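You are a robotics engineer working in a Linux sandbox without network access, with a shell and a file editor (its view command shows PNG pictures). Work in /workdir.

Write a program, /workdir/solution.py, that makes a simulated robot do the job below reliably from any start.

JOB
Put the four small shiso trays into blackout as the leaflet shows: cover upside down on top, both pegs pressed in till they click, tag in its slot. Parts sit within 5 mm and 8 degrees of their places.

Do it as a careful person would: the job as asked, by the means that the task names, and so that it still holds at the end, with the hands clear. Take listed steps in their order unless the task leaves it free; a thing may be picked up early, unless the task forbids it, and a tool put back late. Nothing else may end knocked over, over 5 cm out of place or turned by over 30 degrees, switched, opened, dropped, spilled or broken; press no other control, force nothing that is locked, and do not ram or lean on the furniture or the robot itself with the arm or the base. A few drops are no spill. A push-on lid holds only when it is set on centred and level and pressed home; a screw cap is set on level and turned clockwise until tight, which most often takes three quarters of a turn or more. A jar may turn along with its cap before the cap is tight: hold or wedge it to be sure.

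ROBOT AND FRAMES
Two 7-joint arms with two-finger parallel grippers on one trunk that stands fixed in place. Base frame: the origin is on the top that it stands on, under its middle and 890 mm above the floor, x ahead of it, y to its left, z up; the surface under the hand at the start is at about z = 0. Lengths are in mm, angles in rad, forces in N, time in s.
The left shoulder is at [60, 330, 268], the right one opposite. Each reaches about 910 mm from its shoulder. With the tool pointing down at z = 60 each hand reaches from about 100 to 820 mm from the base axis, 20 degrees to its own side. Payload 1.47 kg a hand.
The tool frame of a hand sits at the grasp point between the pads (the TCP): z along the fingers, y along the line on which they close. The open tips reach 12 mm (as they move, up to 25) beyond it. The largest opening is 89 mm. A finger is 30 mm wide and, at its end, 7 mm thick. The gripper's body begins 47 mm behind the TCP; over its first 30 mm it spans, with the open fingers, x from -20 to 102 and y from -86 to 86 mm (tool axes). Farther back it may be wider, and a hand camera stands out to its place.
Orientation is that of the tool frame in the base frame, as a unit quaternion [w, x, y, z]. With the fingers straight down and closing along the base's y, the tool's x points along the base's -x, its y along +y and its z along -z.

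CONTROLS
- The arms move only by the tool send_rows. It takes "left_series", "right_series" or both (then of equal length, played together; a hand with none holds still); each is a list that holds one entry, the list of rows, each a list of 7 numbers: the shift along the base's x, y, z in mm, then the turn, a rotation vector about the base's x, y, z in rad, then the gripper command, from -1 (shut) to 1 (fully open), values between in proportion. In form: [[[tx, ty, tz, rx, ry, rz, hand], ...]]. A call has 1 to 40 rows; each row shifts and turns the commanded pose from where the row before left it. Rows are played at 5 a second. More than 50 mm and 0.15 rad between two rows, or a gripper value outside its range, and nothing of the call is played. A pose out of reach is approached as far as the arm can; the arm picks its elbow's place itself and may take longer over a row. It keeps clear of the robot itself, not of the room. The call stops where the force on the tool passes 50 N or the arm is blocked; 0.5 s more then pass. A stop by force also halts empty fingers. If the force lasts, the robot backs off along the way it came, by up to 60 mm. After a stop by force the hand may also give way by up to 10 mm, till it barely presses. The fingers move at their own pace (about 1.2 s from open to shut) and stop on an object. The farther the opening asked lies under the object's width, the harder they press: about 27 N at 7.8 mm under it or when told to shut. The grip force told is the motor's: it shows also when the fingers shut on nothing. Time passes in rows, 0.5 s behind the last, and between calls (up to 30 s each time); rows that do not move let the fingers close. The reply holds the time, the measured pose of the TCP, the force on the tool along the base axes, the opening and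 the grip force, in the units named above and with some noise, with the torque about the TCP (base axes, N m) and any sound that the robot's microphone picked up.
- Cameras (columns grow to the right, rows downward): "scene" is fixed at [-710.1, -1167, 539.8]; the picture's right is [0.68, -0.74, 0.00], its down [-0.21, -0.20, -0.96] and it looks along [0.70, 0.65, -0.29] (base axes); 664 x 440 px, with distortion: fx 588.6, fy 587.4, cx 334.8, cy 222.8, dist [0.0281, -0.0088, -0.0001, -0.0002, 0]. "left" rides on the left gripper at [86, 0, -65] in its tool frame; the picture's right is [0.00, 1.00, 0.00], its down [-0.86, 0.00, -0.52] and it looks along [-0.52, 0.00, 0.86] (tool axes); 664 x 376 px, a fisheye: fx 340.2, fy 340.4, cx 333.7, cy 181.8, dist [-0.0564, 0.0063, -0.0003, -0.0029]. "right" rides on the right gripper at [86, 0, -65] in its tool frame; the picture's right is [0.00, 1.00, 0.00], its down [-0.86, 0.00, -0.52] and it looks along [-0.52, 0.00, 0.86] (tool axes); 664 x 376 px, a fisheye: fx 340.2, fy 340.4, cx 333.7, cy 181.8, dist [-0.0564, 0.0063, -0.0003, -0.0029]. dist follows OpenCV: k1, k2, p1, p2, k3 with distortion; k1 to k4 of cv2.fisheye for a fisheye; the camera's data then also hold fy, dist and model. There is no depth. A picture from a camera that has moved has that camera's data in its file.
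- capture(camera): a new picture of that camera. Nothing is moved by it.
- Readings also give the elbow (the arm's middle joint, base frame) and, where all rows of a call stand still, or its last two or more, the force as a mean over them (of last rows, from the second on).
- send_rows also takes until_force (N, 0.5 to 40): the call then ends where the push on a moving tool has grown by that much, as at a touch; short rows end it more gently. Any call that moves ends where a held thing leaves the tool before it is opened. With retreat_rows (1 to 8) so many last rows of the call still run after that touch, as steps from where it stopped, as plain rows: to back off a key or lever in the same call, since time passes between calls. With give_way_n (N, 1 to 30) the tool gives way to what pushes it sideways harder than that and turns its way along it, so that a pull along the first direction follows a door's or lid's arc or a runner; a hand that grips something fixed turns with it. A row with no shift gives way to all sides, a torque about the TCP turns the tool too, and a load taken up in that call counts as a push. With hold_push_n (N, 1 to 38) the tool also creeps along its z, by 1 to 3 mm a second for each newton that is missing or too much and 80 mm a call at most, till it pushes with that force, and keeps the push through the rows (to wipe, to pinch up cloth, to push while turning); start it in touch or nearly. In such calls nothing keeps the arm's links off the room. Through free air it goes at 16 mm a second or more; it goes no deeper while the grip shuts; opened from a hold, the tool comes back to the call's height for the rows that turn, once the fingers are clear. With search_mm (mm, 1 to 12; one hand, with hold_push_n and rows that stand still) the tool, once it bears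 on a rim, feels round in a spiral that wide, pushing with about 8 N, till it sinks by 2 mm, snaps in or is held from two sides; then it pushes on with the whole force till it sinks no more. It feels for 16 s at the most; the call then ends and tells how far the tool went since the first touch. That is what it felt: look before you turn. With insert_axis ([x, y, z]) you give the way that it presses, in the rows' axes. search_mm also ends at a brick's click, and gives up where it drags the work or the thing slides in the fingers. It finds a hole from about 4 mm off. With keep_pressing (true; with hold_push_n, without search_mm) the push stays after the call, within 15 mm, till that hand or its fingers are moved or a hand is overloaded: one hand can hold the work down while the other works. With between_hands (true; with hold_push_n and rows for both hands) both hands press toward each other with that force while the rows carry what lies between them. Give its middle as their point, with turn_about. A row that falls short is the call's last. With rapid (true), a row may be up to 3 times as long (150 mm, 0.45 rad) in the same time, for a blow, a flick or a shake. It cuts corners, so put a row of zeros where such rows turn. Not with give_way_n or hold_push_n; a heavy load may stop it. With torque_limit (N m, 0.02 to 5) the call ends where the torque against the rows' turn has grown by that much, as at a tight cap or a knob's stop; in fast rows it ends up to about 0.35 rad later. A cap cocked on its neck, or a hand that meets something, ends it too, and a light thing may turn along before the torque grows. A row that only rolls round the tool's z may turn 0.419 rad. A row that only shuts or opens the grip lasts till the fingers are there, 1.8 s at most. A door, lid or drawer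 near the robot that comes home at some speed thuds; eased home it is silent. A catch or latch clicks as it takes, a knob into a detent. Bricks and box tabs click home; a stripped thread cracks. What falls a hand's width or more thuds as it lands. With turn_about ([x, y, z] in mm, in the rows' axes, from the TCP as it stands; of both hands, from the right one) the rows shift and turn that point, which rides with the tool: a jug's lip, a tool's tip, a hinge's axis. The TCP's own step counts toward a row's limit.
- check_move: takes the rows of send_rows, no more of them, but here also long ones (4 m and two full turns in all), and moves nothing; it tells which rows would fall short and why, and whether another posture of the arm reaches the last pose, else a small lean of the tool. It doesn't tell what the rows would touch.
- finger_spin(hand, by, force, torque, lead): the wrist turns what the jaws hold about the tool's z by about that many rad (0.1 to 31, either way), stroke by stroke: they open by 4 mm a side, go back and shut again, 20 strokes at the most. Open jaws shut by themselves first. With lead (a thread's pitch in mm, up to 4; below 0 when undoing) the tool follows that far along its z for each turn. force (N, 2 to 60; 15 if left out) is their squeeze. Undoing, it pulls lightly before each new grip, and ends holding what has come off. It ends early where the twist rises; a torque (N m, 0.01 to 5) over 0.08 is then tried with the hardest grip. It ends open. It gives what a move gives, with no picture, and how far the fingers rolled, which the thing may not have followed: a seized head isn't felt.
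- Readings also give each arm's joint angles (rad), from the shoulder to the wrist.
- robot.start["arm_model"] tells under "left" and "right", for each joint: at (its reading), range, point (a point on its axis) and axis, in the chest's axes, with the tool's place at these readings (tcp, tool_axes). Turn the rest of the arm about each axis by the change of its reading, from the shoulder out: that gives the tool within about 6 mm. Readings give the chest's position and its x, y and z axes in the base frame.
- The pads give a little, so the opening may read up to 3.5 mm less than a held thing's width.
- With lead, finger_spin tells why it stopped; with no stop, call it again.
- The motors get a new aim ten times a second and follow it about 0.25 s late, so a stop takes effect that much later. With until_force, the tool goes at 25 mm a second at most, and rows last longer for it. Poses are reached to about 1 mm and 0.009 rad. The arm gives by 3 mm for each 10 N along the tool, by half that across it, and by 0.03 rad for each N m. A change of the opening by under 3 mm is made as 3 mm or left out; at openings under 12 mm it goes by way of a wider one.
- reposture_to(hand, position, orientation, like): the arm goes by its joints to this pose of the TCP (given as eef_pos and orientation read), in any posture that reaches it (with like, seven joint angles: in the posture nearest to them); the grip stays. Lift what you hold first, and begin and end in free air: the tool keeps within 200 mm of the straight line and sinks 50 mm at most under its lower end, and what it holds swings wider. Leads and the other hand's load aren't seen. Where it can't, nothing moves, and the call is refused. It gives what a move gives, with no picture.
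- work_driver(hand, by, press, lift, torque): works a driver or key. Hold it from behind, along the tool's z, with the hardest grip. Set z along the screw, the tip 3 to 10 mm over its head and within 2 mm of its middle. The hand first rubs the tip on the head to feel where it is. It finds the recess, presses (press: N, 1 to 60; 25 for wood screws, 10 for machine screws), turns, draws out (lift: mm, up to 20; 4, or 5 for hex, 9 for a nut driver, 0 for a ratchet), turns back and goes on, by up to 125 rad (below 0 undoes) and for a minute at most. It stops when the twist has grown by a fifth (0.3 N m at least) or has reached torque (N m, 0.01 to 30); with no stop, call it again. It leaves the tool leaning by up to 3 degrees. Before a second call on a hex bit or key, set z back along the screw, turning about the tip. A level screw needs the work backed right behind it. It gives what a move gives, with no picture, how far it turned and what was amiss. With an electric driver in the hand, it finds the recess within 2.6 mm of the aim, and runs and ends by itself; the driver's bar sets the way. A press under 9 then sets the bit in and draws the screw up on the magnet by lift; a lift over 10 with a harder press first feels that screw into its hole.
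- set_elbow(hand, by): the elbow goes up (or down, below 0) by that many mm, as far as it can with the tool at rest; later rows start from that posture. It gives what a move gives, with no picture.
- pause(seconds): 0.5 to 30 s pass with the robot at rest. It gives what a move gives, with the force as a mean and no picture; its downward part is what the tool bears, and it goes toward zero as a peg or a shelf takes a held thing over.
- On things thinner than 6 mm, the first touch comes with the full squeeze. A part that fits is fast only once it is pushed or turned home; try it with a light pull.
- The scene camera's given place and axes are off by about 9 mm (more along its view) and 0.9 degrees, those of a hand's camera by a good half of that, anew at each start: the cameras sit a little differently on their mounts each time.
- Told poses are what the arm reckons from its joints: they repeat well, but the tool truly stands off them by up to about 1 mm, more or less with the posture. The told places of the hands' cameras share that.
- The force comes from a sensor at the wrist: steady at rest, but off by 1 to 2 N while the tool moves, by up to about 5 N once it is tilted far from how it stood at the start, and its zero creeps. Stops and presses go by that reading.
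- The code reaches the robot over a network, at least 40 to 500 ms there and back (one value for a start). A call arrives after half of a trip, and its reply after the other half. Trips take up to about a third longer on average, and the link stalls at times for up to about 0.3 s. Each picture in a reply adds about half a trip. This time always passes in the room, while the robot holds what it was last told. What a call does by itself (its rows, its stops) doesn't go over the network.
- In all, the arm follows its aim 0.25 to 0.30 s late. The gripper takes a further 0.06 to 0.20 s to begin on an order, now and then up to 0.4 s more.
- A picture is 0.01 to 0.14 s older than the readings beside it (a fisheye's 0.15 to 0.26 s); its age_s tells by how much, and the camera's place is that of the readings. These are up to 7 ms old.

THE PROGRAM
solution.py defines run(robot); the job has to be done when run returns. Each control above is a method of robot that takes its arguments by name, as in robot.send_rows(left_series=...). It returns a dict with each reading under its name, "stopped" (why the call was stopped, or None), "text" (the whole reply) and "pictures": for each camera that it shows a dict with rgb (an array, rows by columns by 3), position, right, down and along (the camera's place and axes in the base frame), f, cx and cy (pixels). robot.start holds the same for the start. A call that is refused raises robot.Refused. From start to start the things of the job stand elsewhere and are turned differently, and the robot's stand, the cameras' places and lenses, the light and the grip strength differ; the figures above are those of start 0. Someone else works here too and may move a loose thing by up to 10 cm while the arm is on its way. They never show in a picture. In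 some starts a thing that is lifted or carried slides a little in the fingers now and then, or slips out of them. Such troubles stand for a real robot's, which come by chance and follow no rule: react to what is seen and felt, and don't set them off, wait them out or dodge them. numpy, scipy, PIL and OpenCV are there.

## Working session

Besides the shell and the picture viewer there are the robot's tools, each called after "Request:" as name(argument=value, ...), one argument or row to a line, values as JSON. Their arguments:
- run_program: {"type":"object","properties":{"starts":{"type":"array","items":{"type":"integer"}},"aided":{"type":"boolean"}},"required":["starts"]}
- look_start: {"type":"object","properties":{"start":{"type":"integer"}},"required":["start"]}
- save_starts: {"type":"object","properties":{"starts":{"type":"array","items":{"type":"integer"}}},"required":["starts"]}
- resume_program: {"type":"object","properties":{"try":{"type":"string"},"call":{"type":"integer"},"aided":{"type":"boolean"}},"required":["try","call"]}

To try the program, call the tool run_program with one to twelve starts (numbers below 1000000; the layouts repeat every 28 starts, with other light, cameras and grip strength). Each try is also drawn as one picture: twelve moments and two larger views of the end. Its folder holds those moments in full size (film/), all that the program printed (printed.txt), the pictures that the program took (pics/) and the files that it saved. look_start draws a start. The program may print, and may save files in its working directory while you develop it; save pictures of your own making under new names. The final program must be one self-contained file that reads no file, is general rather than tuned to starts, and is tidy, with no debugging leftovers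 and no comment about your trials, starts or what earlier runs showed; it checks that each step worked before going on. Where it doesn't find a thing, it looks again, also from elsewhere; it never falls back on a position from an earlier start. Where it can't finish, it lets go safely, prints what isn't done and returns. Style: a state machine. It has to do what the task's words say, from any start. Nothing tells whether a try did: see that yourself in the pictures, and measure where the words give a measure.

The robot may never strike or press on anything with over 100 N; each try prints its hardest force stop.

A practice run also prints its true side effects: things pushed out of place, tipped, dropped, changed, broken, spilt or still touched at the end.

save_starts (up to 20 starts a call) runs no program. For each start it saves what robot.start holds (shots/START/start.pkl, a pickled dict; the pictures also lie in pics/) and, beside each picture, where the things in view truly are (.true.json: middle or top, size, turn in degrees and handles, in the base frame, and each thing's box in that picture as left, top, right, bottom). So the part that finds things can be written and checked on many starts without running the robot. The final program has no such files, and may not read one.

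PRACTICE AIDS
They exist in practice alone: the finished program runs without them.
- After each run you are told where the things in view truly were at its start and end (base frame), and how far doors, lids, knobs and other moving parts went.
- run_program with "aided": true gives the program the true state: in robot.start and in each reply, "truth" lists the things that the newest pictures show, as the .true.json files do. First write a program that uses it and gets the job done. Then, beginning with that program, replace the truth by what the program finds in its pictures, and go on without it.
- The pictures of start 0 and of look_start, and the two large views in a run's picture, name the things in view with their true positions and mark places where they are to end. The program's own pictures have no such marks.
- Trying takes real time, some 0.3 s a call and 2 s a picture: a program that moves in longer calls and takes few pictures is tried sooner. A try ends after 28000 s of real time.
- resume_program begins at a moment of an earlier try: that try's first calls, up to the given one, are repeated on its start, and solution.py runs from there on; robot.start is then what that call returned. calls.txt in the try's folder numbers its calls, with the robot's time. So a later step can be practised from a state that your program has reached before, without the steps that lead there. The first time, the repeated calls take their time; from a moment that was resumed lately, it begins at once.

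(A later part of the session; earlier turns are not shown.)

```bash
cd /workdir && grep -h -A14 "== press_peg" runs/036_start{0,7,15}/log.txt | grep -v GLIDE | cut -c1-170 | head -50;  grep -h -B8 "Slipped" runs/036_start{7,9,10}/log.txt | grep -A8 -B8 "insert_tag: Sl\|place_peg: Sl" | cut -c1-190 | tail -42
```

```text
== press_peg peg 1 482.4
   plan right 0.2 tilt 0 args [-0.52, 0.0, -1.0]
      send_rows right 3 494.1 [335.4, -57.3, 102.9] F [-0.2, -0.6, 0.1] w 0.0 ['stopped in row 11 (right hand): TOUCH']
      send_rows right  496.7 [336.1, -56.7, 102.5] F [-1.1, -0.5, 5.1] w 0.0 []
      send_rows right  498.0 [335.5, -56.8, 102.0] F [-0.4, -0.7, 6.9] w 0.0 []
      send_rows right  499.3 [335.8, -57.3, 101.1] F [-0.8, 0.1, 9.5] w 0.0 []
      send_rows right  500.6 [335.5, -56.8, 100.4] F [-0.9, -0.7, 11.6] w 0.0 []
      send_rows right  501.9 [335.0, -57.5, 96.5] F [0.8, 1.6, 6.2] w 0.0 ['heard: snap']
   see 38 tray [326.0, -191.0, 28.0] -90.0 0 change [ 0.35  1.52 -0.05]
   see 38 cover [326.0, -191.0, 68.0] 86.0 180 change [-1.03 -0.03 -0.27]
   see 38 peg 1 [335.0, -57.0, 54.0] 77.0 1 change [-1.22  0.71 -6.46]
== place_peg peg 2 507.6
--
== press_peg peg 2 709.0
   plan right 0.5 tilt 0 args [1.05, 0.0, -1.0]
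      send_rows right 3 720.7 [335.9, -324.9, 103.6] F [-0.8, 0.0, 0.2] w 0.0 ['stopped in row 9 (right hand): TOUCH']
      send_rows right  724.6 [336.3, -324.8, 101.6] F [-2.2, 0.9, 7.4] w 0.0 []
      send_rows right  725.9 [335.8, -325.0, 101.3] F [-2.3, 0.8, 9.2] w 0.0 []
      send_rows right  727.2 [335.7, -324.7, 97.7] F [-1.0, 1.1, 6.1] w 0.0 ['heard: snap']
   see 50 tray [327.0, -191.0, 28.0] -90.0 0 change [-0.35  0.46  0.25]
   see 50 cover [336.0, -191.0, 68.0] 90.0 180 change [ 0.23  0.11 -0.2 ]
   see 50 peg 2 [336.0, -325.0, 55.0] -81.0 1 change [ 2.73  0.03 -6.1 ]
== insert_tag tag 732.9
--
== press_peg peg 1 474.9
   plan left 0.2 tilt 0 args [0.0, 0.0, 1.0]
      send_rows left 3 486.5 [139.5, 28.5, 103.6] F [0.2, -0.1, 1.0] w 0.0 ['stopped in row 11 (left hand): TOUCH']
      send_rows left  489.0 [139.5, 27.7, 103.1] F [-0.6, -0.2, 5.1] w 0.0 []
      send_rows left  490.3 [139.2, 27.7, 102.1] F [-0.7, -0.3, 6.7] w 0.0 []
      send_rows left  491.5 [139.5, 28.3, 101.6] F [-1.3, -0.8, 8.7] w 0.0 []
      send_rows left  492.8 [139.2, 28.0, 100.9] F [-1.3, -1.0, 10.7] w 0.0 []
      send_rows left  494.0 [139.3, 28.5, 96.6] F [-1.2, -1.9, 7.4] w 0.0 ['heard: snap']
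   see 36 tray [267.0, 68.0, 28.0] -167.0 0 change [-0.77 -0.55  0.24]
   see 36 cover [269.0, 57.0, 68.0] -168.0 180 change [ 0.83 -0.8  -0.6 ]
   see 36 peg 1 [138.0, 30.0, 54.0] 94.0 1 change [-0.65  0.52 -8.05]
== place_peg peg 2 499.5
--
== press_peg peg 2 621.4
   plan left 0.2 tilt 0 args [0.0, 0.0, -1.0]
      send_rows left 3 634.9 [399.4, 89.2, 103.9] F [0.2, -0.3, 1.3] w 0.0 ['stopped in row 10 (left hand): TOUCH']
      send_rows left  637.4 [399.9, 89.2, 103.9] F [-0.4, -0.3, 6.5] w 0.0 []
      send_rows left  638.6 [399.6, 88.5, 103.0] F [-1.2, 0.0, 9.6] w 0.0 []
      send_rows left  639.9 [399.7, 88.5, 102.5] F [-1.4, 0.1, 10.9] w 0.0 []
      send_rows left  641.1 [399.6, 88.8, 101.5] F [-2.1, -0.3, 12.3] w 0.0 []
      send_rows left  642.4 [397.9, 89.3, 97.0] F [-0.6, -2.5, 7.7] w 0.0 ['heard: snap']
   see 43 tray [267.0, 68.0, 28.0] -167.0 0 change [-0.96 -0.07 -0.18]
   see 43 cover [270.0, 60.0, 68.0] -167.0 180 change [0.5  0.89 0.15]
   see 43 peg 2 [400.0, 90.0, 54.0] -133.0 1 change [ 0.16  0.37 -8.17]
== insert_tag tag 647.9
--
      GLIDE right 2.1 1.08 0.04 [1.51, 0.72, -0.25, 1.4, 0.18, 1.05, 0.16] [1.48, 0.86, -0.3, 1.16, 0.25, 1.15, -0.92]
      GLIDE right 1.9 0.89 0.14 [1.48, 0.86, -0.3, 1.16, 0.25, 1.15, -0.92] [1.39, 0.97, -0.23, 0.96, 0.2, 1.23, -1.8]
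      reposture_to right  548.1 [262.6, 334.0, 101.3] F [0.2, 0.0, -0.4] w 0.0 ['stopped (right hand): the held thing left the tool; the commanded pose is now the measured one']
place_peg: Slipped: stopped (right hand): the held thing left the tool; the commanded pose is now the measured one
--
      GLIDE left 2.1 1.13 0.02 [0.15, -0.27, -0.1, 2.48, -0.01, 1.01, -0.3] [-0.25, -0.43, -0.27, 2.62, -0.04, 1.11, -1.43]
      GLIDE left 2.1 1.15 0.02 [-0.25, -0.43, -0.27, 2.62, -0.04, 1.11, -1.43] [-0.7, -0.58, -0.39, 2.77, -0.03, 1.22, -2.57]
   plan left 1.3 tilt 20 args [2.0, 3.14]
   see 44 tag [185.0, 498.0, 37.0] -91.0 0 change [0.4  1.18 0.04]
      send_rows left 5 662.0 [185.2, 503.2, 77.6] F [0.5, 0.2, 0.0] w 14.0 []
      GLIDE left 2.09 0.39 0.05 [-0.68, -0.57, -0.41, 2.76, -0.04, 1.22, -2.57] [-0.29, -0.57, -0.04, 2.74, 0.17, 1.26, -2.65]
      GLIDE left 1.3 0.28 0.19 [-0.29, -0.57, -0.04, 2.74, 0.17, 1.26, -2.65] [-0.09, -0.57, 0.24, 2.72, 0.31, 1.29, -2.7]
      reposture_to left  669.3 [273.2, 252.2, 160.8] F [0.6, -0.2, 0.1] w 0.0 ['heard: thud', 'stopped (left hand): the held thing left the tool; the commanded pose is now the measured one']
insert_tag: Slipped: stopped (left hand): the held thing left the tool; the commanded pose is now the measured one
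--
== seat_pot orange 134.4
      GLIDE left 0.92 0.0 0.02 [0.59, -0.73, -1.31, 1.7, -0.68, 1.59, -1.22] [0.59, -0.73, -1.31, 1.7, -0.68, 1.59, -1.22]
      GLIDE right 1.29 0.42 0.02 [0.41, -0.56, 0.26, 2.64, -0.1, 1.02, 1.48] [0.51, -0.13, 0.24, 2.28, -0.08, 0.98, 1.69]
      GLIDE right 2.1 0.42 0.01 [0.51, -0.13, 0.24, 2.28, -0.08, 0.98, 1.69] [0.65, 0.29, 0.18, 1.92, -0.06, 0.94, 1.9]
   plan right 0.2 tilt 0 args [2.09, 0.0, 1.0, 3.14, 0.0]
   see 15 orange [423.0, 55.0, 40.0] 0.0 0 change [0.21 0.49 0.06]
      send_rows right 5 148.6 [422.8, 55.5, 82.1] F [0.1, 0.2, -0.3] w 43.5 []
--
      GLIDE left 1.2 0.27 0.03 [-0.06, -0.44, 0.66, 2.55, -2.06, -0.58, 1.18] [0.11, -0.35, 0.58, 2.47, -1.79, -0.39, 0.99]
      GLIDE left 1.1 0.18 0.07 [0.11, -0.35, 0.58, 2.47, -1.79, -0.39, 0.99] [0.25, -0.26, 0.52, 2.37, -1.63, -0.21, 0.9]
      REFUSED reposture_to left [ 0.25 -0.26  0.52  2.37 -1.63 -0.21  0.9 ] [ 0.63 -0.07  0.31  2.23 -1.04  0.19  0.45] it found no way there; nothing moved
      GLIDE left 1.3 0.35 0.02 [0.25, -0.26, 0.52, 2.37, -1.63, -0.21, 0.9] [0.44, -0.17, 0.42, 2.31, -1.28, -0.0, 0.63]
      GLIDE left 1.1 0.27 0.11 [0.44, -0.17, 0.42, 2.31, -1.28, -0.0, 0.63] [0.52, -0.08, 0.42, 2.23, -1.01, 0.18, 0.43]
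      GLIDE left 1.4 0.49 0.01 [0.52, -0.08, 0.42, 2.23, -1.01, 0.18, 0.43] [0.96, 0.1, 0.15, 2.06, -0.51, 0.57, 0.08]
      GLIDE left 1.4 0.43 0.09 [0.96, 0.1, 0.15, 2.06, -0.51, 0.57, 0.08] [1.24, 0.25, 0.0, 1.94, -0.09, 0.87, -0.22]
      reposture_to left  674.7 [244.2, -180.0, 164.9] F [-0.7, -1.0, -0.8] w 0.0 ['stopped (left hand): the held thing left the tool; the commanded pose is now the measured one']
insert_tag: Slipped: stopped (left hand): the held thing left the tool; the commanded pose is now the measured one
--
      GLIDE right 1.49 0.34 0.01 [-0.05, -0.61, 0.11, 2.76, 0.07, 0.99, 0.52] [0.29, -0.42, 0.09, 2.63, 0.11, 0.85, 0.28]
      GLIDE right 1.6 0.36 0.01 [0.29, -0.42, 0.09, 2.63, 0.11, 0.85, 0.28] [0.64, -0.22, 0.05, 2.49, 0.14, 0.71, 0.05]
      GLIDE right 2.1 0.25 0.17 [0.64, -0.22, 0.05, 2.49, 0.14, 0.71, 0.05] [0.81, -0.04, 0.19, 2.37, 0.19, 0.56, -0.2]
      GLIDE right 1.8 0.47 0.05 [0.81, -0.04, 0.19, 2.37, 0.19, 0.56, -0.2] [1.29, 0.16, 0.04, 2.24, 0.2, 0.41, -0.42]
   plan right 0.8 tilt 20 args [2.0, 0.0]
   see 46 tag [187.0, 200.0, 37.0] -90.0 0 change [-0.7   0.38  0.24]
      send_rows right 5 731.7 [186.7, 196.3, 77.8] F [-0.5, 0.3, 0.3] w 14.0 []
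      send_rows right  735.2 [186.1, 195.5, 136.9] F [-0.2, -0.3, -0.1] w 0.0 ['stopped in row 5 (right hand): the held thing left the tool; the commanded pose is now the measured one']
insert_tag: Slipped: stopped in row 5 (right hand): the held thing left the tool; the commanded pose is now the measured one
```

```bash
cd /workdir && python3 - <<'E'
import pickle,numpy as np,cv2
from PIL import Image
L=[('036_start7',n) for n in (1,2,3,4)]+[('036_start9',n) for n in (5,6,7,8)]+[('033_start2',n) for n in (2,3)]+[('033_start5',n) for n in (2,3)]
ims=[]
for r,n in L:
    p=list(pickle.load(open(f'runs/{r}/cap_{n:03d}.pkl','rb'))['pictures'].values())[0]; ims.append(p['rgb'])
Image.fromarray(np.vstack([np.hstack(ims[i:i+3]) for i in range(0,12,3)])).save('/tmp/m.png')
E
```

```text
(no output)
```

View /tmp/m.png

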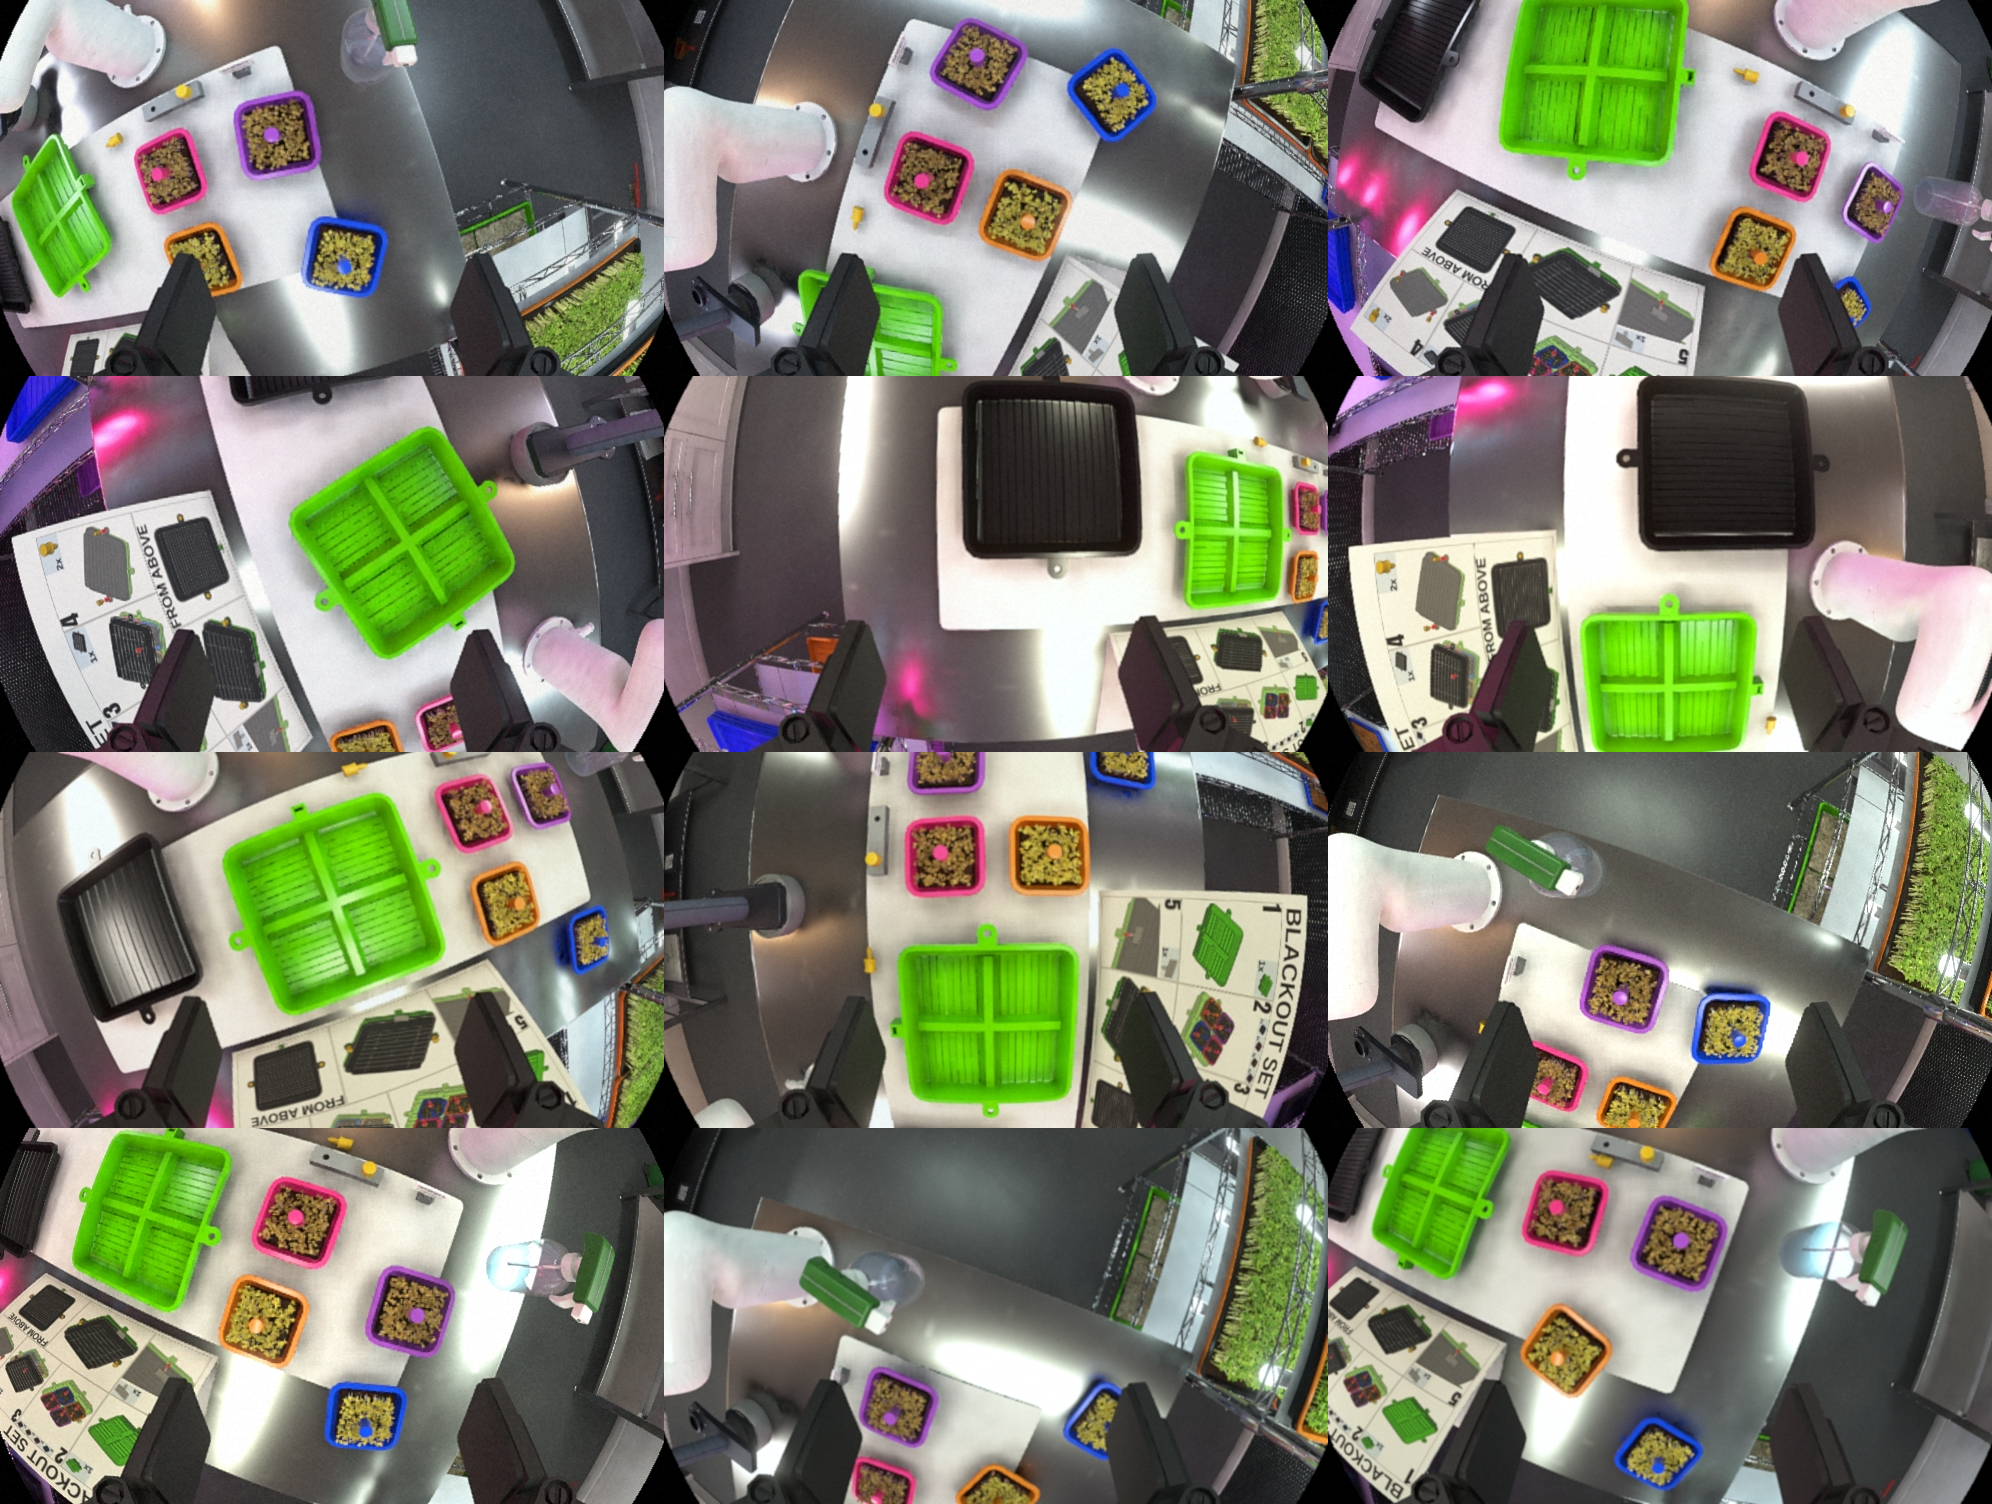

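```bash
cd /workdir && wc -l src/*.py tools/*.py && cat src/a_head.py src/b_arm.py
```

```text
  136 src/a_head.py
  395 src/b_arm.py
  181 src/c_parts.py
  308 src/f_plans.py
  364 src/g_job.py
   59 tools/ba.py
   42 tools/base.py
   93 tools/base2.py
   22 tools/cam.py
   19 tools/cm.py
   40 tools/dev.py
   53 tools/exp_base.py
   56 tools/exp_job.py
   19 tools/g.py
   37 tools/kin0.py
   16 tools/leaf.py
   14 tools/m1.py
   15 tools/mont.py
   14 tools/off.py
   12 tools/summ.py
   36 tools/trace.py
   42 tools/truth_eyes.py
 1973 total
"""Blackout set: four shiso trays into the watering tray, the cover upside down on top,
two pegs pressed home and the crop tag in its slot.

Lengths are in mm and angles in rad. A pose is a pair (position, rotation matrix) in the base frame.
"""
import collections
import itertools

import cv2
import numpy as np
from scipy.optimize import least_squares
from scipy.spatial.transform import Rotation

DEG = np.pi / 180
X, Y, Z = np.eye(3)
DOWN = np.diag([-1.0, 1.0, -1.0])
SIDES = ("left", "right")


class Trouble(Exception):
    """A step did not work; the state machine decides how to go on."""


class Unreachable(Trouble):
    """No clear way was found for a move."""


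class Slipped(Trouble):
    """A held thing left the fingers."""


class Moved(Trouble):
    """A thing is not where the plan expected it."""


class Lost(Trouble):
    """A thing is not to be seen where it was; the argument is its name."""


# ---------------------------------------------------------------- geometry

def vec(*values):
    return np.array(values, float)


def unit(v):
    return v / np.linalg.norm(v, axis=-1, keepdims=True)


def turn(rotvec):
    return Rotation.from_rotvec(rotvec).as_matrix()


def rotvec(matrix):
    return Rotation.from_matrix(matrix).as_rotvec()


def heading(angle):
    return vec(np.cos(angle), np.sin(angle), 0)


def bearing(v):
    return np.arctan2(v[1], v[0])


def wrap(angle, period=2 * np.pi):
    return (angle + period / 2) % period - period / 2


def tool_axes(along, closing):
    """Tool orientation whose fingers point `along` and close along `closing`."""
    z = unit(along)
    y = unit(closing - z * (closing @ z))
    return np.column_stack([np.cross(y, z), y, z])


def pointing_down(yaw):
    return turn(Z * yaw) @ DOWN


def compose(a, b):
    return a[0] + a[1] @ b[0], a[1] @ b[1]


def inverse(a):
    return -a[1].T @ a[0], a[1].T


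def shifted(pose, offset):
    return pose[0] + offset, pose[1]


def backed(pose, distance):
    """A tool pose drawn back along the fingers."""
    return pose[0] - pose[1][:, 2] * distance, pose[1]


def at_height(pose, z):
    return vec(pose[0][0], pose[0][1], z), pose[1]


def level(position, yaw):
    return np.array(position, float), turn(Z * yaw)


def yaw_of(pose):
    return bearing(pose[1][:, 0])


def between(a, b, fraction):
    return a[0] + (b[0] - a[0]) * fraction, turn(rotvec(b[1] @ a[1].T) * fraction) @ a[1]


def pieces(a, b, step, angle):
    """How many even steps lead from one pose to the other."""
    return int(np.ceil(max(1, np.linalg.norm(b[0] - a[0]) / step, np.linalg.norm(rotvec(b[1] @ a[1].T)) / angle)))


def apart(a, b):
    """How far two poses differ, with 0.01 rad counted as a millimetre."""
    return max(np.linalg.norm(a[0] - b[0]), 100 * np.linalg.norm(rotvec(a[1] @ b[1].T)))


class Box:
    """An obstacle: a box with rounded edges."""

    def __init__(self, centre, size, radius=0.0, axes=np.eye(3)):
        self.centre, self.size, self.radius, self.axes = vec(*centre), vec(*size), radius, axes
        self.half = np.maximum(self.size / 2 - radius, 0)

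    def placed(self, pose):
        return Box(pose[0] + pose[1] @ self.centre, self.size, self.radius, pose[1] @ self.axes)

    def distance(self, points):
        d = np.abs((points - self.centre) @ self.axes) - self.half
        return np.linalg.norm(np.maximum(d, 0), axis=-1) + np.minimum(d.max(-1), 0) - self.radius

# ---------------------------------------------------------------- the robot

FULL_OPENING = 89.0
PARKED = vec(0.6, -0.75, -1.3, 1.7, -0.7, 1.6, -1.2)
STRIDES = vec(0.45, 0.45, 0.45, 0.45, 0.6, 0.6, 1.2)
SIDE_GIVE = 0.12
CAMERA_PLACE, CAMERA_SLANT = vec(86, 0, -65), 25 * DEG
CAMERA_AIM = vec(-np.sin(CAMERA_SLANT), 0, np.cos(CAMERA_SLANT))
NO_LOAD = np.zeros((0, 4))
ROBOT_STAND = [Box((0, 0, 40), (130, 130, 140), 30), Box((-45, 0, 70), (190, 80, 50)),
               Box((-100, 0, 440), (50, 50, 800), 25, turn(Y * -14 * DEG))]


def tip_length(opening):
    """How far the finger tips stand beyond the TCP."""
    return float(np.interp(opening, [0, 16, 30, 50, 70, 89], [24.6, 25.2, 25, 23, 19, 12.5]))


def hand_spheres(opening):
    """The gripper as rows of (x, y, z, radius) in the tool frame."""
    tip, gap = tip_length(opening), opening / 2
    knuckle = np.interp(opening, [0, 40, 89], [47, 62, 77]), np.interp(opening, [0, 40, 89], [-46, -50, -68])
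    rows = []
    for s in (-1, 1):
        rows += [(x, s * (gap + 3.5), tip - z, 3.5) for x in np.linspace(-12, 12, 5) for z in (3.5, 9)]
        rows += [(x, s * (gap + 6.5), tip - z, 6.5) for x in (-9, 0, 9) for z in (17, 27, 37)]
        rows += [(x, s * (gap + 12), tip - 48, 10) for x in (-7, 7)]
        rows += [(0, s * knuckle[0], knuckle[1], 11), (0, s * (knuckle[0] + gap + 14) / 2, (knuckle[1] + tip - 48) / 2, 10)]
        rows += [(0, s * 33, -68, 26), (0, s * 24, -100, 33), (0, s * 14, -130, 38)]
    rows += [(0, 0, -68, 26), (0, 0, -170, 42), (0, 42, -165, 15), (-42, 0, -92, 21), (-42, 0, -112, 21),
             (90, 0, -79, 23), (60, 0, -103, 13)]
    return np.array(rows, float)


HAND_COUNT = len(hand_spheres(0))


class Chain:
    """Kinematics of one arm; postures come as arrays of shape (n, 7)."""

    def __init__(self, start, side):
        model = start["arm_model"][side]
        chest = np.array(start["chest position"], float)
        self.at = np.array(model["at"])
        self.low, self.high = np.array(model["range"]).T
        self.points = np.array(model["point"]) + chest
        self.axes = unit(np.array(model["axis"]))
        self.tcp = np.array(model["tcp"]) + chest
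        self.tool = Rotation.from_matrix(np.array(model["tool_axes"]).T).as_matrix()
        self.skew = np.array([np.cross(np.eye(3), a) for a in self.axes])
        self.skew2 = self.skew @ self.skew
        self.base = self.points[0]

    def forward(self, q):
        """TCP, tool axes, joint axes and joint points."""
        n = len(q)
        rot, shift = np.tile(np.eye(3), (n, 1, 1)), np.zeros((n, 3))
        axes, points = np.empty((n, 7, 3)), np.empty((n, 7, 3))
        sin, ver = np.sin(q - self.at), 1 - np.cos(q - self.at)
        for i in range(7):
            axes[:, i], points[:, i] = rot @ self.axes[i], rot @ self.points[i] + shift
            rot = rot @ (np.eye(3) + sin[:, i, None, None] * self.skew[i] + ver[:, i, None, None] * self.skew2[i])
            shift = points[:, i] - rot @ self.points[i]
        return rot @ self.tcp + shift, rot @ self.tool, axes, points

    def pose(self, q):
        tcp, tool, _, _ = self.forward(q[None])
        return tcp[0], tool[0]

    def step(self, q, position, rotation, damping):
        """The smallest joint step toward a pose, and the error left before it."""
        tcp, tool, axes, points = self.forward(q)
        spin = Rotation.from_matrix(rotation @ tool.transpose(0, 2, 1)).as_rotvec()
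        error = np.hstack([(position - tcp) / 300, spin])
        jt = np.concatenate([np.cross(axes, tcp[:, None] - points) / 300, axes], 2)
        dq = (jt @ np.linalg.solve(jt.transpose(0, 2, 1) @ jt + damping * np.eye(6), error[..., None]))[..., 0]
        return dq / np.maximum(1, np.abs(dq).max(1) / 0.5)[:, None], np.linalg.norm(error, axis=1)

    def agility(self, q):
        """How far postures are from a singular one."""
        tcp, _, axes, points = self.forward(q)
        return np.linalg.svd(np.concatenate([np.cross(axes, tcp[:, None] - points) / 300, axes], 2), compute_uv=False)[:, -1]

    def solve(self, position, rotation, rng):
        """Postures for n poses, each from a random guess, and which of them reach their pose."""
        q = rng.uniform(self.low * 0.85, self.high * 0.85, (len(position), 7))
        q[:, 1] *= 0.6
        q[:, 2] *= 0.5
        q[:, 3] = rng.uniform(1.0, 2.8, len(q))
        for _ in range(36):
            dq, error = self.step(q, position, rotation, 1e-3)
            q = np.clip(q + dq, self.low + 0.14, self.high - 0.12)
        return q, error < 2e-3

    def track(self, q, positions, rotations):
        """Follows paths of shape (steps, n, ...) as the controller does; gives the postures and which paths hold."""
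        trace, good = [q], np.ones(len(q), bool)
        for position, rotation in zip(positions, rotations):
            for _ in range(3):
                dq, error = self.step(q, position, rotation, 1e-5)
                q = q + dq
            good &= (error < 6e-3) & (np.abs(q - trace[-1]).max(1) < 0.6)
            trace.append(q)
        return np.array(trace), good

    def slack(self, q):
        return np.minimum(q - self.low, self.high - q).min(-1)

    def spheres(self, q, in_hand):
        """Centres (n, m, 3) and radii of the arm: 4 for the column, 4 upper arm, 5 forearm, 2 wrist, then `in_hand`."""
        tcp, tool, axes, p = self.forward(q)
        fore = unit(p[:, 4] - p[:, 3] - axes[:, 4] * ((p[:, 4] - p[:, 3]) * axes[:, 4]).sum(1, keepdims=True))
        crook = p[:, 3] + 60 * fore
        parts = [p[:, 0] - Z * h for h in (220, 150, 80, 0)]
        parts += [p[:, 1] + (p[:, 2] - p[:, 1]) * f for f in (0.25, 0.5, 0.75)] + [p[:, 3]]
        parts += [crook + (p[:, 4] - crook) * f for f in (0.2, 0.4, 0.6, 0.8, 1.0)]
        parts += [p[:, 6] - tool[:, :, 2] * h for h in (55, 100)]
        radii = [56, 52, 56, 72, 72, 62, 56, 72, 60, 48, 46, 54, 58, 48, 48]
        hand = tcp[:, None] + in_hand[:, :3] @ tool.transpose(0, 2, 1)
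        return np.concatenate([np.stack(parts, 1), hand], 1), np.r_[radii, in_hand[:, 3]]


def sphere_gap(a, radii_a, b, radii_b):
    """Least gap between two sets of spheres, for each posture."""
    square = (a * a).sum(-1)[..., :, None] + (b * b).sum(-1)[..., None, :] - 2 * a @ b.swapaxes(-1, -2)
    return (np.sqrt(np.maximum(square, 0)) - radii_a[:, None] - radii_b).min((-1, -2))


class Link:
    """The connection to the robot, with its newest readings."""

    def __init__(self, robot):
        self.robot, self.readings, self.sounds = robot, robot.start, []
        self.rng = np.random.default_rng(0)
        self.arms = {side: Arm(self, side) for side in SIDES}

    def call(self, name, **arguments):
        try:
            self.readings = getattr(self.robot, name)(**arguments)
        except self.robot.Refused as refusal:
            raise Unreachable(str(refusal)) from None
        self.sounds += [line for line in self.readings["text"].splitlines() if line.startswith("heard")]
        stopped = self.readings["stopped"]
        if stopped and "left the tool" in stopped:
            raise Slipped(stopped)
        return stopped

    def heard(self, *words):
        return any(word in sound for word in words for sound in self.sounds)

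    def rest(self, seconds=0.5):
        self.call("pause", seconds=seconds)


class Plan:
    """One way for an arm to follow a path: its postures on the way, and what that costs."""

    def __init__(self, arm, choice, path, opening, obstacles, postures, marks, cost):
        self.arm, self.choice, self.path, self.opening, self.obstacles = arm, choice, path, opening, obstacles
        self.postures, self.marks, self.cost = postures, marks, cost
        self.entry, self.exit = postures[0], postures[-1]

    def carries(self, load, first, last, obstacles):
        """Whether a load (spheres in the tool frame) stays clear between two poses of the path."""
        postures = self.postures[self.marks[first]:self.marks[last] + 1]
        return self.arm.clearance(postures, obstacles, np.vstack([hand_spheres(20), load]), self.arm.other.parked()).min() > 0

    def renewed(self):
        """The path for the things as they were last seen, if the arm can follow it from where it stands."""
        path = self.choice()
        change = max(apart(a, b) for a, b in zip(path, self.path))
        if change > 25 or change > 3 and not self.arm.plans([(None, path, 0)], self.obstacles, self.opening, start=self.arm.posture):
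            raise Moved("the way has to be planned anew")
        return path


class Arm:
    """One arm: readings, collision-checked planning and moves."""

    def __init__(self, link, side):
        self.link, self.side = link, side
        self.chain = Chain(link.robot.start, side)
        self.asked = FULL_OPENING
        self.load = NO_LOAD

    def read(self, name):
        return np.array(self.link.readings[f"{self.side}_{name}"], float)

    @property
    def pose(self):
        return self.read("eef_pos"), Rotation.from_quat(np.roll(self.read("orientation"), -1)).as_matrix()

    @property
    def posture(self):
        return self.read("joint angles")

    @property
    def opening(self):
        return float(self.read("gripper_width"))

    @property
    def force(self):
        return self.read("wrist_force")

    @property
    def other(self):
        return self.link.arms[SIDES[1 - SIDES.index(self.side)]]

    def shape(self):
        return np.vstack([hand_spheres(self.opening), self.load])

    def body(self, posture=None, shape=None):
        """The larger spheres of the arm, as it stands or in another posture, with the housings of its shoulder."""
        posture, shape = self.posture if posture is None else posture, self.shape() if shape is None else shape
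        (centres,), radii = self.chain.spheres(posture[None], shape[shape[:, 3] > 9])
        across = self.chain.forward(posture[None])[2][0, 1]
        housings = [centres[k] + across * offset for k, offset in ((3, 68), (3, -68), (4, 58), (4, -58))]
        return np.vstack([centres, housings]), np.r_[radii[:3] + 10, radii[3:], [56] * 4]

    def parked(self):
        return self.body(PARKED, hand_spheres(FULL_OPENING))

    def clearance(self, q, obstacles, shape, beside):
        """Room to spare for each posture, with the other arm's spheres `beside`; links are asked more room than fingers."""
        centres, radii = self.chain.spheres(q, shape)
        moving, padded = centres[:, 4:], radii[4:] + np.clip(radii[4:] - 10, 0, 30) * 0.4
        room = (moving[..., 2] - padded).min(1) + 1.0
        for box in obstacles + ROBOT_STAND:
            room = np.minimum(room, (box.distance(moving) - padded).min(1))
        coarse = np.flatnonzero(radii > 9)
        ends = coarse[coarse >= 13]
        room = np.minimum(room, sphere_gap(centres[:, ends], radii[ends], centres[:, :8], radii[:8]) + 4)
        room = np.minimum(room, sphere_gap(centres[:, 10:13], radii[10:13], centres[:, :4], radii[:4]) + 10)
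        margins = np.where(np.arange(len(shape)) < HAND_COUNT, 32, 10)
        room = np.minimum(room, sphere_gap(centres[:, 15:], radii[15:] + margins, centres[:, :3], radii[:3]))
        hand = coarse[coarse >= 15]
        room = np.minimum(room, sphere_gap(centres[:, hand], radii[hand], centres[:, 8:12], radii[8:12]) + 4)
        return np.minimum(room, sphere_gap(centres[:, coarse], radii[coarse], *beside) - 15)

    def plans(self, options, obstacles, opening, beside=None, guesses=12, start=None):
        """Ways to follow one of the options (choice, poses, penalty), cheapest first.

        All options have as many poses. With `start`, they begin in that posture."""
        if not options:
            return []
        beside = self.other.parked() if beside is None else beside
        ways = [[np.array([o[1][k][j] for o in options]) for j in (0, 1)] for k in range(len(options[0][1]))]
        positions, rotations, marks = [ways[0][0]], [ways[0][1]], [0]
        for (p0, r0), (p1, r1) in zip(ways, ways[1:]):
            spin = rotvec(r1 @ r0.transpose(0, 2, 1))
            count = int(np.ceil(max(np.linalg.norm(p1 - p0, axis=1).max() / 45, np.linalg.norm(spin, axis=1).max() / 0.2, 1)))
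            for f in np.arange(1, count + 1) / count:
                positions.append(p0 + (p1 - p0) * f)
                rotations.append(turn(spin * f) @ r0)
            marks.append(marks[-1] + count)
        positions, rotations = np.array(positions), np.array(rotations)
        reach = np.linalg.norm(positions - 247 * rotations[..., 2] - self.chain.base, axis=-1)
        index = np.flatnonzero((reach.max(0) < 730) & (reach.min(0) > 170))
        if not len(index):
            return []
        if start is None:
            index = np.repeat(index, guesses)
            q, solved = self.chain.solve(positions[0, index], rotations[0, index], self.link.rng)
            index, q = index[solved], q[solved]
        else:
            q = np.tile(start, (len(index), 1))
        if not len(index):
            return []
        trace, good = self.chain.track(q, positions[1:, index], rotations[1:, index])
        ahead = trace if start is None else trace[1:]
        slack = self.chain.slack(ahead).min(0)
        good &= (slack > (0.07 if start is None else 0.02)) & (trace[..., 3].min(0) > 0.4)
        elbow = np.min([self.chain.forward(q)[3][:, 3, 2] for q in trace[::3]], 0)
        cost = (np.array([options[i][2] for i in index]) + 4 * np.maximum(0, 0.35 - slack) + np.maximum(0, 520 - elbow) / 150
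                + 0.12 * np.linalg.norm(trace[0] - self.posture, axis=1) + 0.15 * np.abs(trace[..., 4]).max(0)
                + 0.15 * np.abs(trace[..., 2]).max(0) + 2 * np.maximum(0, 0.9 - trace[..., 3].min(0))
                + 0.3 * np.abs(np.diff(trace, axis=0)).max((0, 2), initial=0))
        keep, room, shape = np.flatnonzero(good), np.full(len(index), np.inf), hand_spheres(opening)
        for k in sorted(range(len(ahead)), key=lambda k: positions[k - len(ahead), :, 2].mean()):
            if len(keep):
                room[keep] = np.minimum(room[keep], self.clearance(ahead[k, keep], obstacles, shape, beside))
                keep = keep[room[keep] > 0]
        cost += np.maximum(0, 6 - room) / 6
        if len(keep):
            cost[keep] += 25 * np.maximum(0, 0.14 - np.min([self.chain.agility(q[keep]) for q in trace[::2]], 0))
        return [Plan(self, *options[index[k]][:2], opening, obstacles, trace[:, k], marks, cost[k]) for k in keep[np.argsort(cost[keep])]]

    def route(self, here, goal, obstacles, shape, beside):
        """Postures that lead by straight joint moves to the goal, clear of the obstacles, or None."""
        least = min(12.0, *(self.clearance(np.array([here, goal]), obstacles, shape, beside) - 3))

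        def free(a, b):
            steps = np.linspace(a, b, 3 + int(np.abs(b - a).max() / 0.05))[1:-1]
            return self.clearance(steps, obstacles, shape, beside).min() > least

        if free(here, goal):
            return [goal]
        rng = self.link.rng
        for spread in (0.3, 0.6, 1.0):
            vias = here + (goal - here) * rng.uniform(0.1, 0.9, (80, 1)) + rng.normal(0, spread, (80, 7))
            vias = np.clip(vias, self.chain.low + 0.15, self.chain.high - 0.15)
            vias = vias[(self.clearance(vias, obstacles, shape, beside) > 25) & (self.chain.forward(vias)[0][:, 2] < 700)]
            length = np.linalg.norm(vias - here, axis=1) + np.linalg.norm(vias - goal, axis=1)
            for via in vias[np.argsort(length)[:25]]:
                if free(here, via) and free(via, goal):
                    return [via, goal]
        return None

    def reposture(self, goal, obstacles):
        """Goes to a posture by the joints, in pieces short enough to keep to the checked route."""
        if np.abs(goal - self.posture).max() < 0.02:
            return
        stations = self.route(self.posture, goal, obstacles, self.shape(), self.other.body())
        if stations is None:
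            raise Unreachable(f"no free route for the {self.side} arm")
        for station in stations:
            here = self.posture
            postures = np.linspace(here, station, 2 + int((np.abs(station - here) / STRIDES).max()))
            for a, b in zip(postures, postures[1:]):
                self.glide(a, b)

    def glide(self, a, b):
        """One move by the joints, or two shorter ones where the robot refuses it."""
        position, rotation = self.chain.pose(b)
        orientation = np.roll(Rotation.from_matrix(rotation).as_quat(), 1)
        try:
            stopped = self.link.call("reposture_to", hand=self.side, position=position.tolist(),
                                     orientation=orientation.tolist(), like=b.tolist())
        except Unreachable:
            if np.abs(b - a).max() < 0.12:
                raise
            self.glide(a, (a + b) / 2)
            self.glide((a + b) / 2, b)
        else:
            if stopped:
                raise Trouble(stopped)

    def row(self, a, b, count=1):
        """The row that, played `count` times, leads from one pose to the other."""
        return [*((b[0] - a[0]) / count).tolist(), *(rotvec(b[1] @ a[1].T) / count).tolist(), self.asked / FULL_OPENING * 2 - 1]

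    def rows(self, poses, step, angle):
        rows = []
        for a, b in zip([self.pose, *poses], poses):
            count = pieces(a, b, step, angle)
            rows += [self.row(a, b, count)] * count
        return rows

    def still(self, count):
        return [[0.0] * 6 + [self.asked / FULL_OPENING * 2 - 1]] * count

    def miss(self, pose):
        return apart(self.pose, pose)

    def send(self, rows, **settings):
        """Plays rows; tells whether they ended early, which only a call with settings may."""
        for first in range(0, len(rows), 40):
            stopped = self.link.call("send_rows", **{f"{self.side}_series": [rows[first:first + 40]]}, **settings)
            if stopped and not settings:
                raise Trouble(stopped)
            if stopped:
                return True
        return False

    def move(self, *poses, step=40.0, angle=0.14, within=4.0):
        """Follows the poses in straight lines, corrects the end once if need be, and checks that the tool arrived."""
        if len(poses) > 1 or self.miss(poses[0]) > 0.5:
            self.send(self.rows(poses, step, angle) + self.still(2))
        if within < self.miss(poses[-1]) < 25:
            self.send(self.rows(poses[-1:], step, angle) + self.still(2))
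        if self.miss(poses[-1]) > 7:
            raise Unreachable(f"the {self.side} hand fell short of its aim")

    def feel(self, target, force, step=3.0):
        """Moves toward a pose till the push has grown by `force`; tells whether it touched."""
        return self.send(self.rows([target], step, 0.05) + self.still(1), until_force=force)

    def press(self, most):
        """Presses down step by step till a snap is heard or the force is reached, and eases off; tells whether it snapped.

        Each step takes back the sideways give of the loaded arm."""
        (start, _), zero, steps = self.pose, self.force, []
        self.link.sounds.clear()
        while len(steps) < 12 and (self.force - zero)[2] < most and not self.link.heard("snap", "click"):
            aside = np.clip(start - self.pose[0] + (self.force - zero) * SIDE_GIVE, -2.5, 2.5)
            steps.append(vec(*aside[:2], -1.8))
            self.send([self.row((start, DOWN), (start + steps[-1], DOWN))] + self.still(2))
        self.send([self.row((start + sum(steps), DOWN), (start, DOWN), 2)] * 2 + self.still(2))
        return self.link.heard("snap", "click")

    def grip(self, opening):
        self.asked = float(np.clip(opening, 0, FULL_OPENING))
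        self.send(self.still(3))
        return self.opening
```

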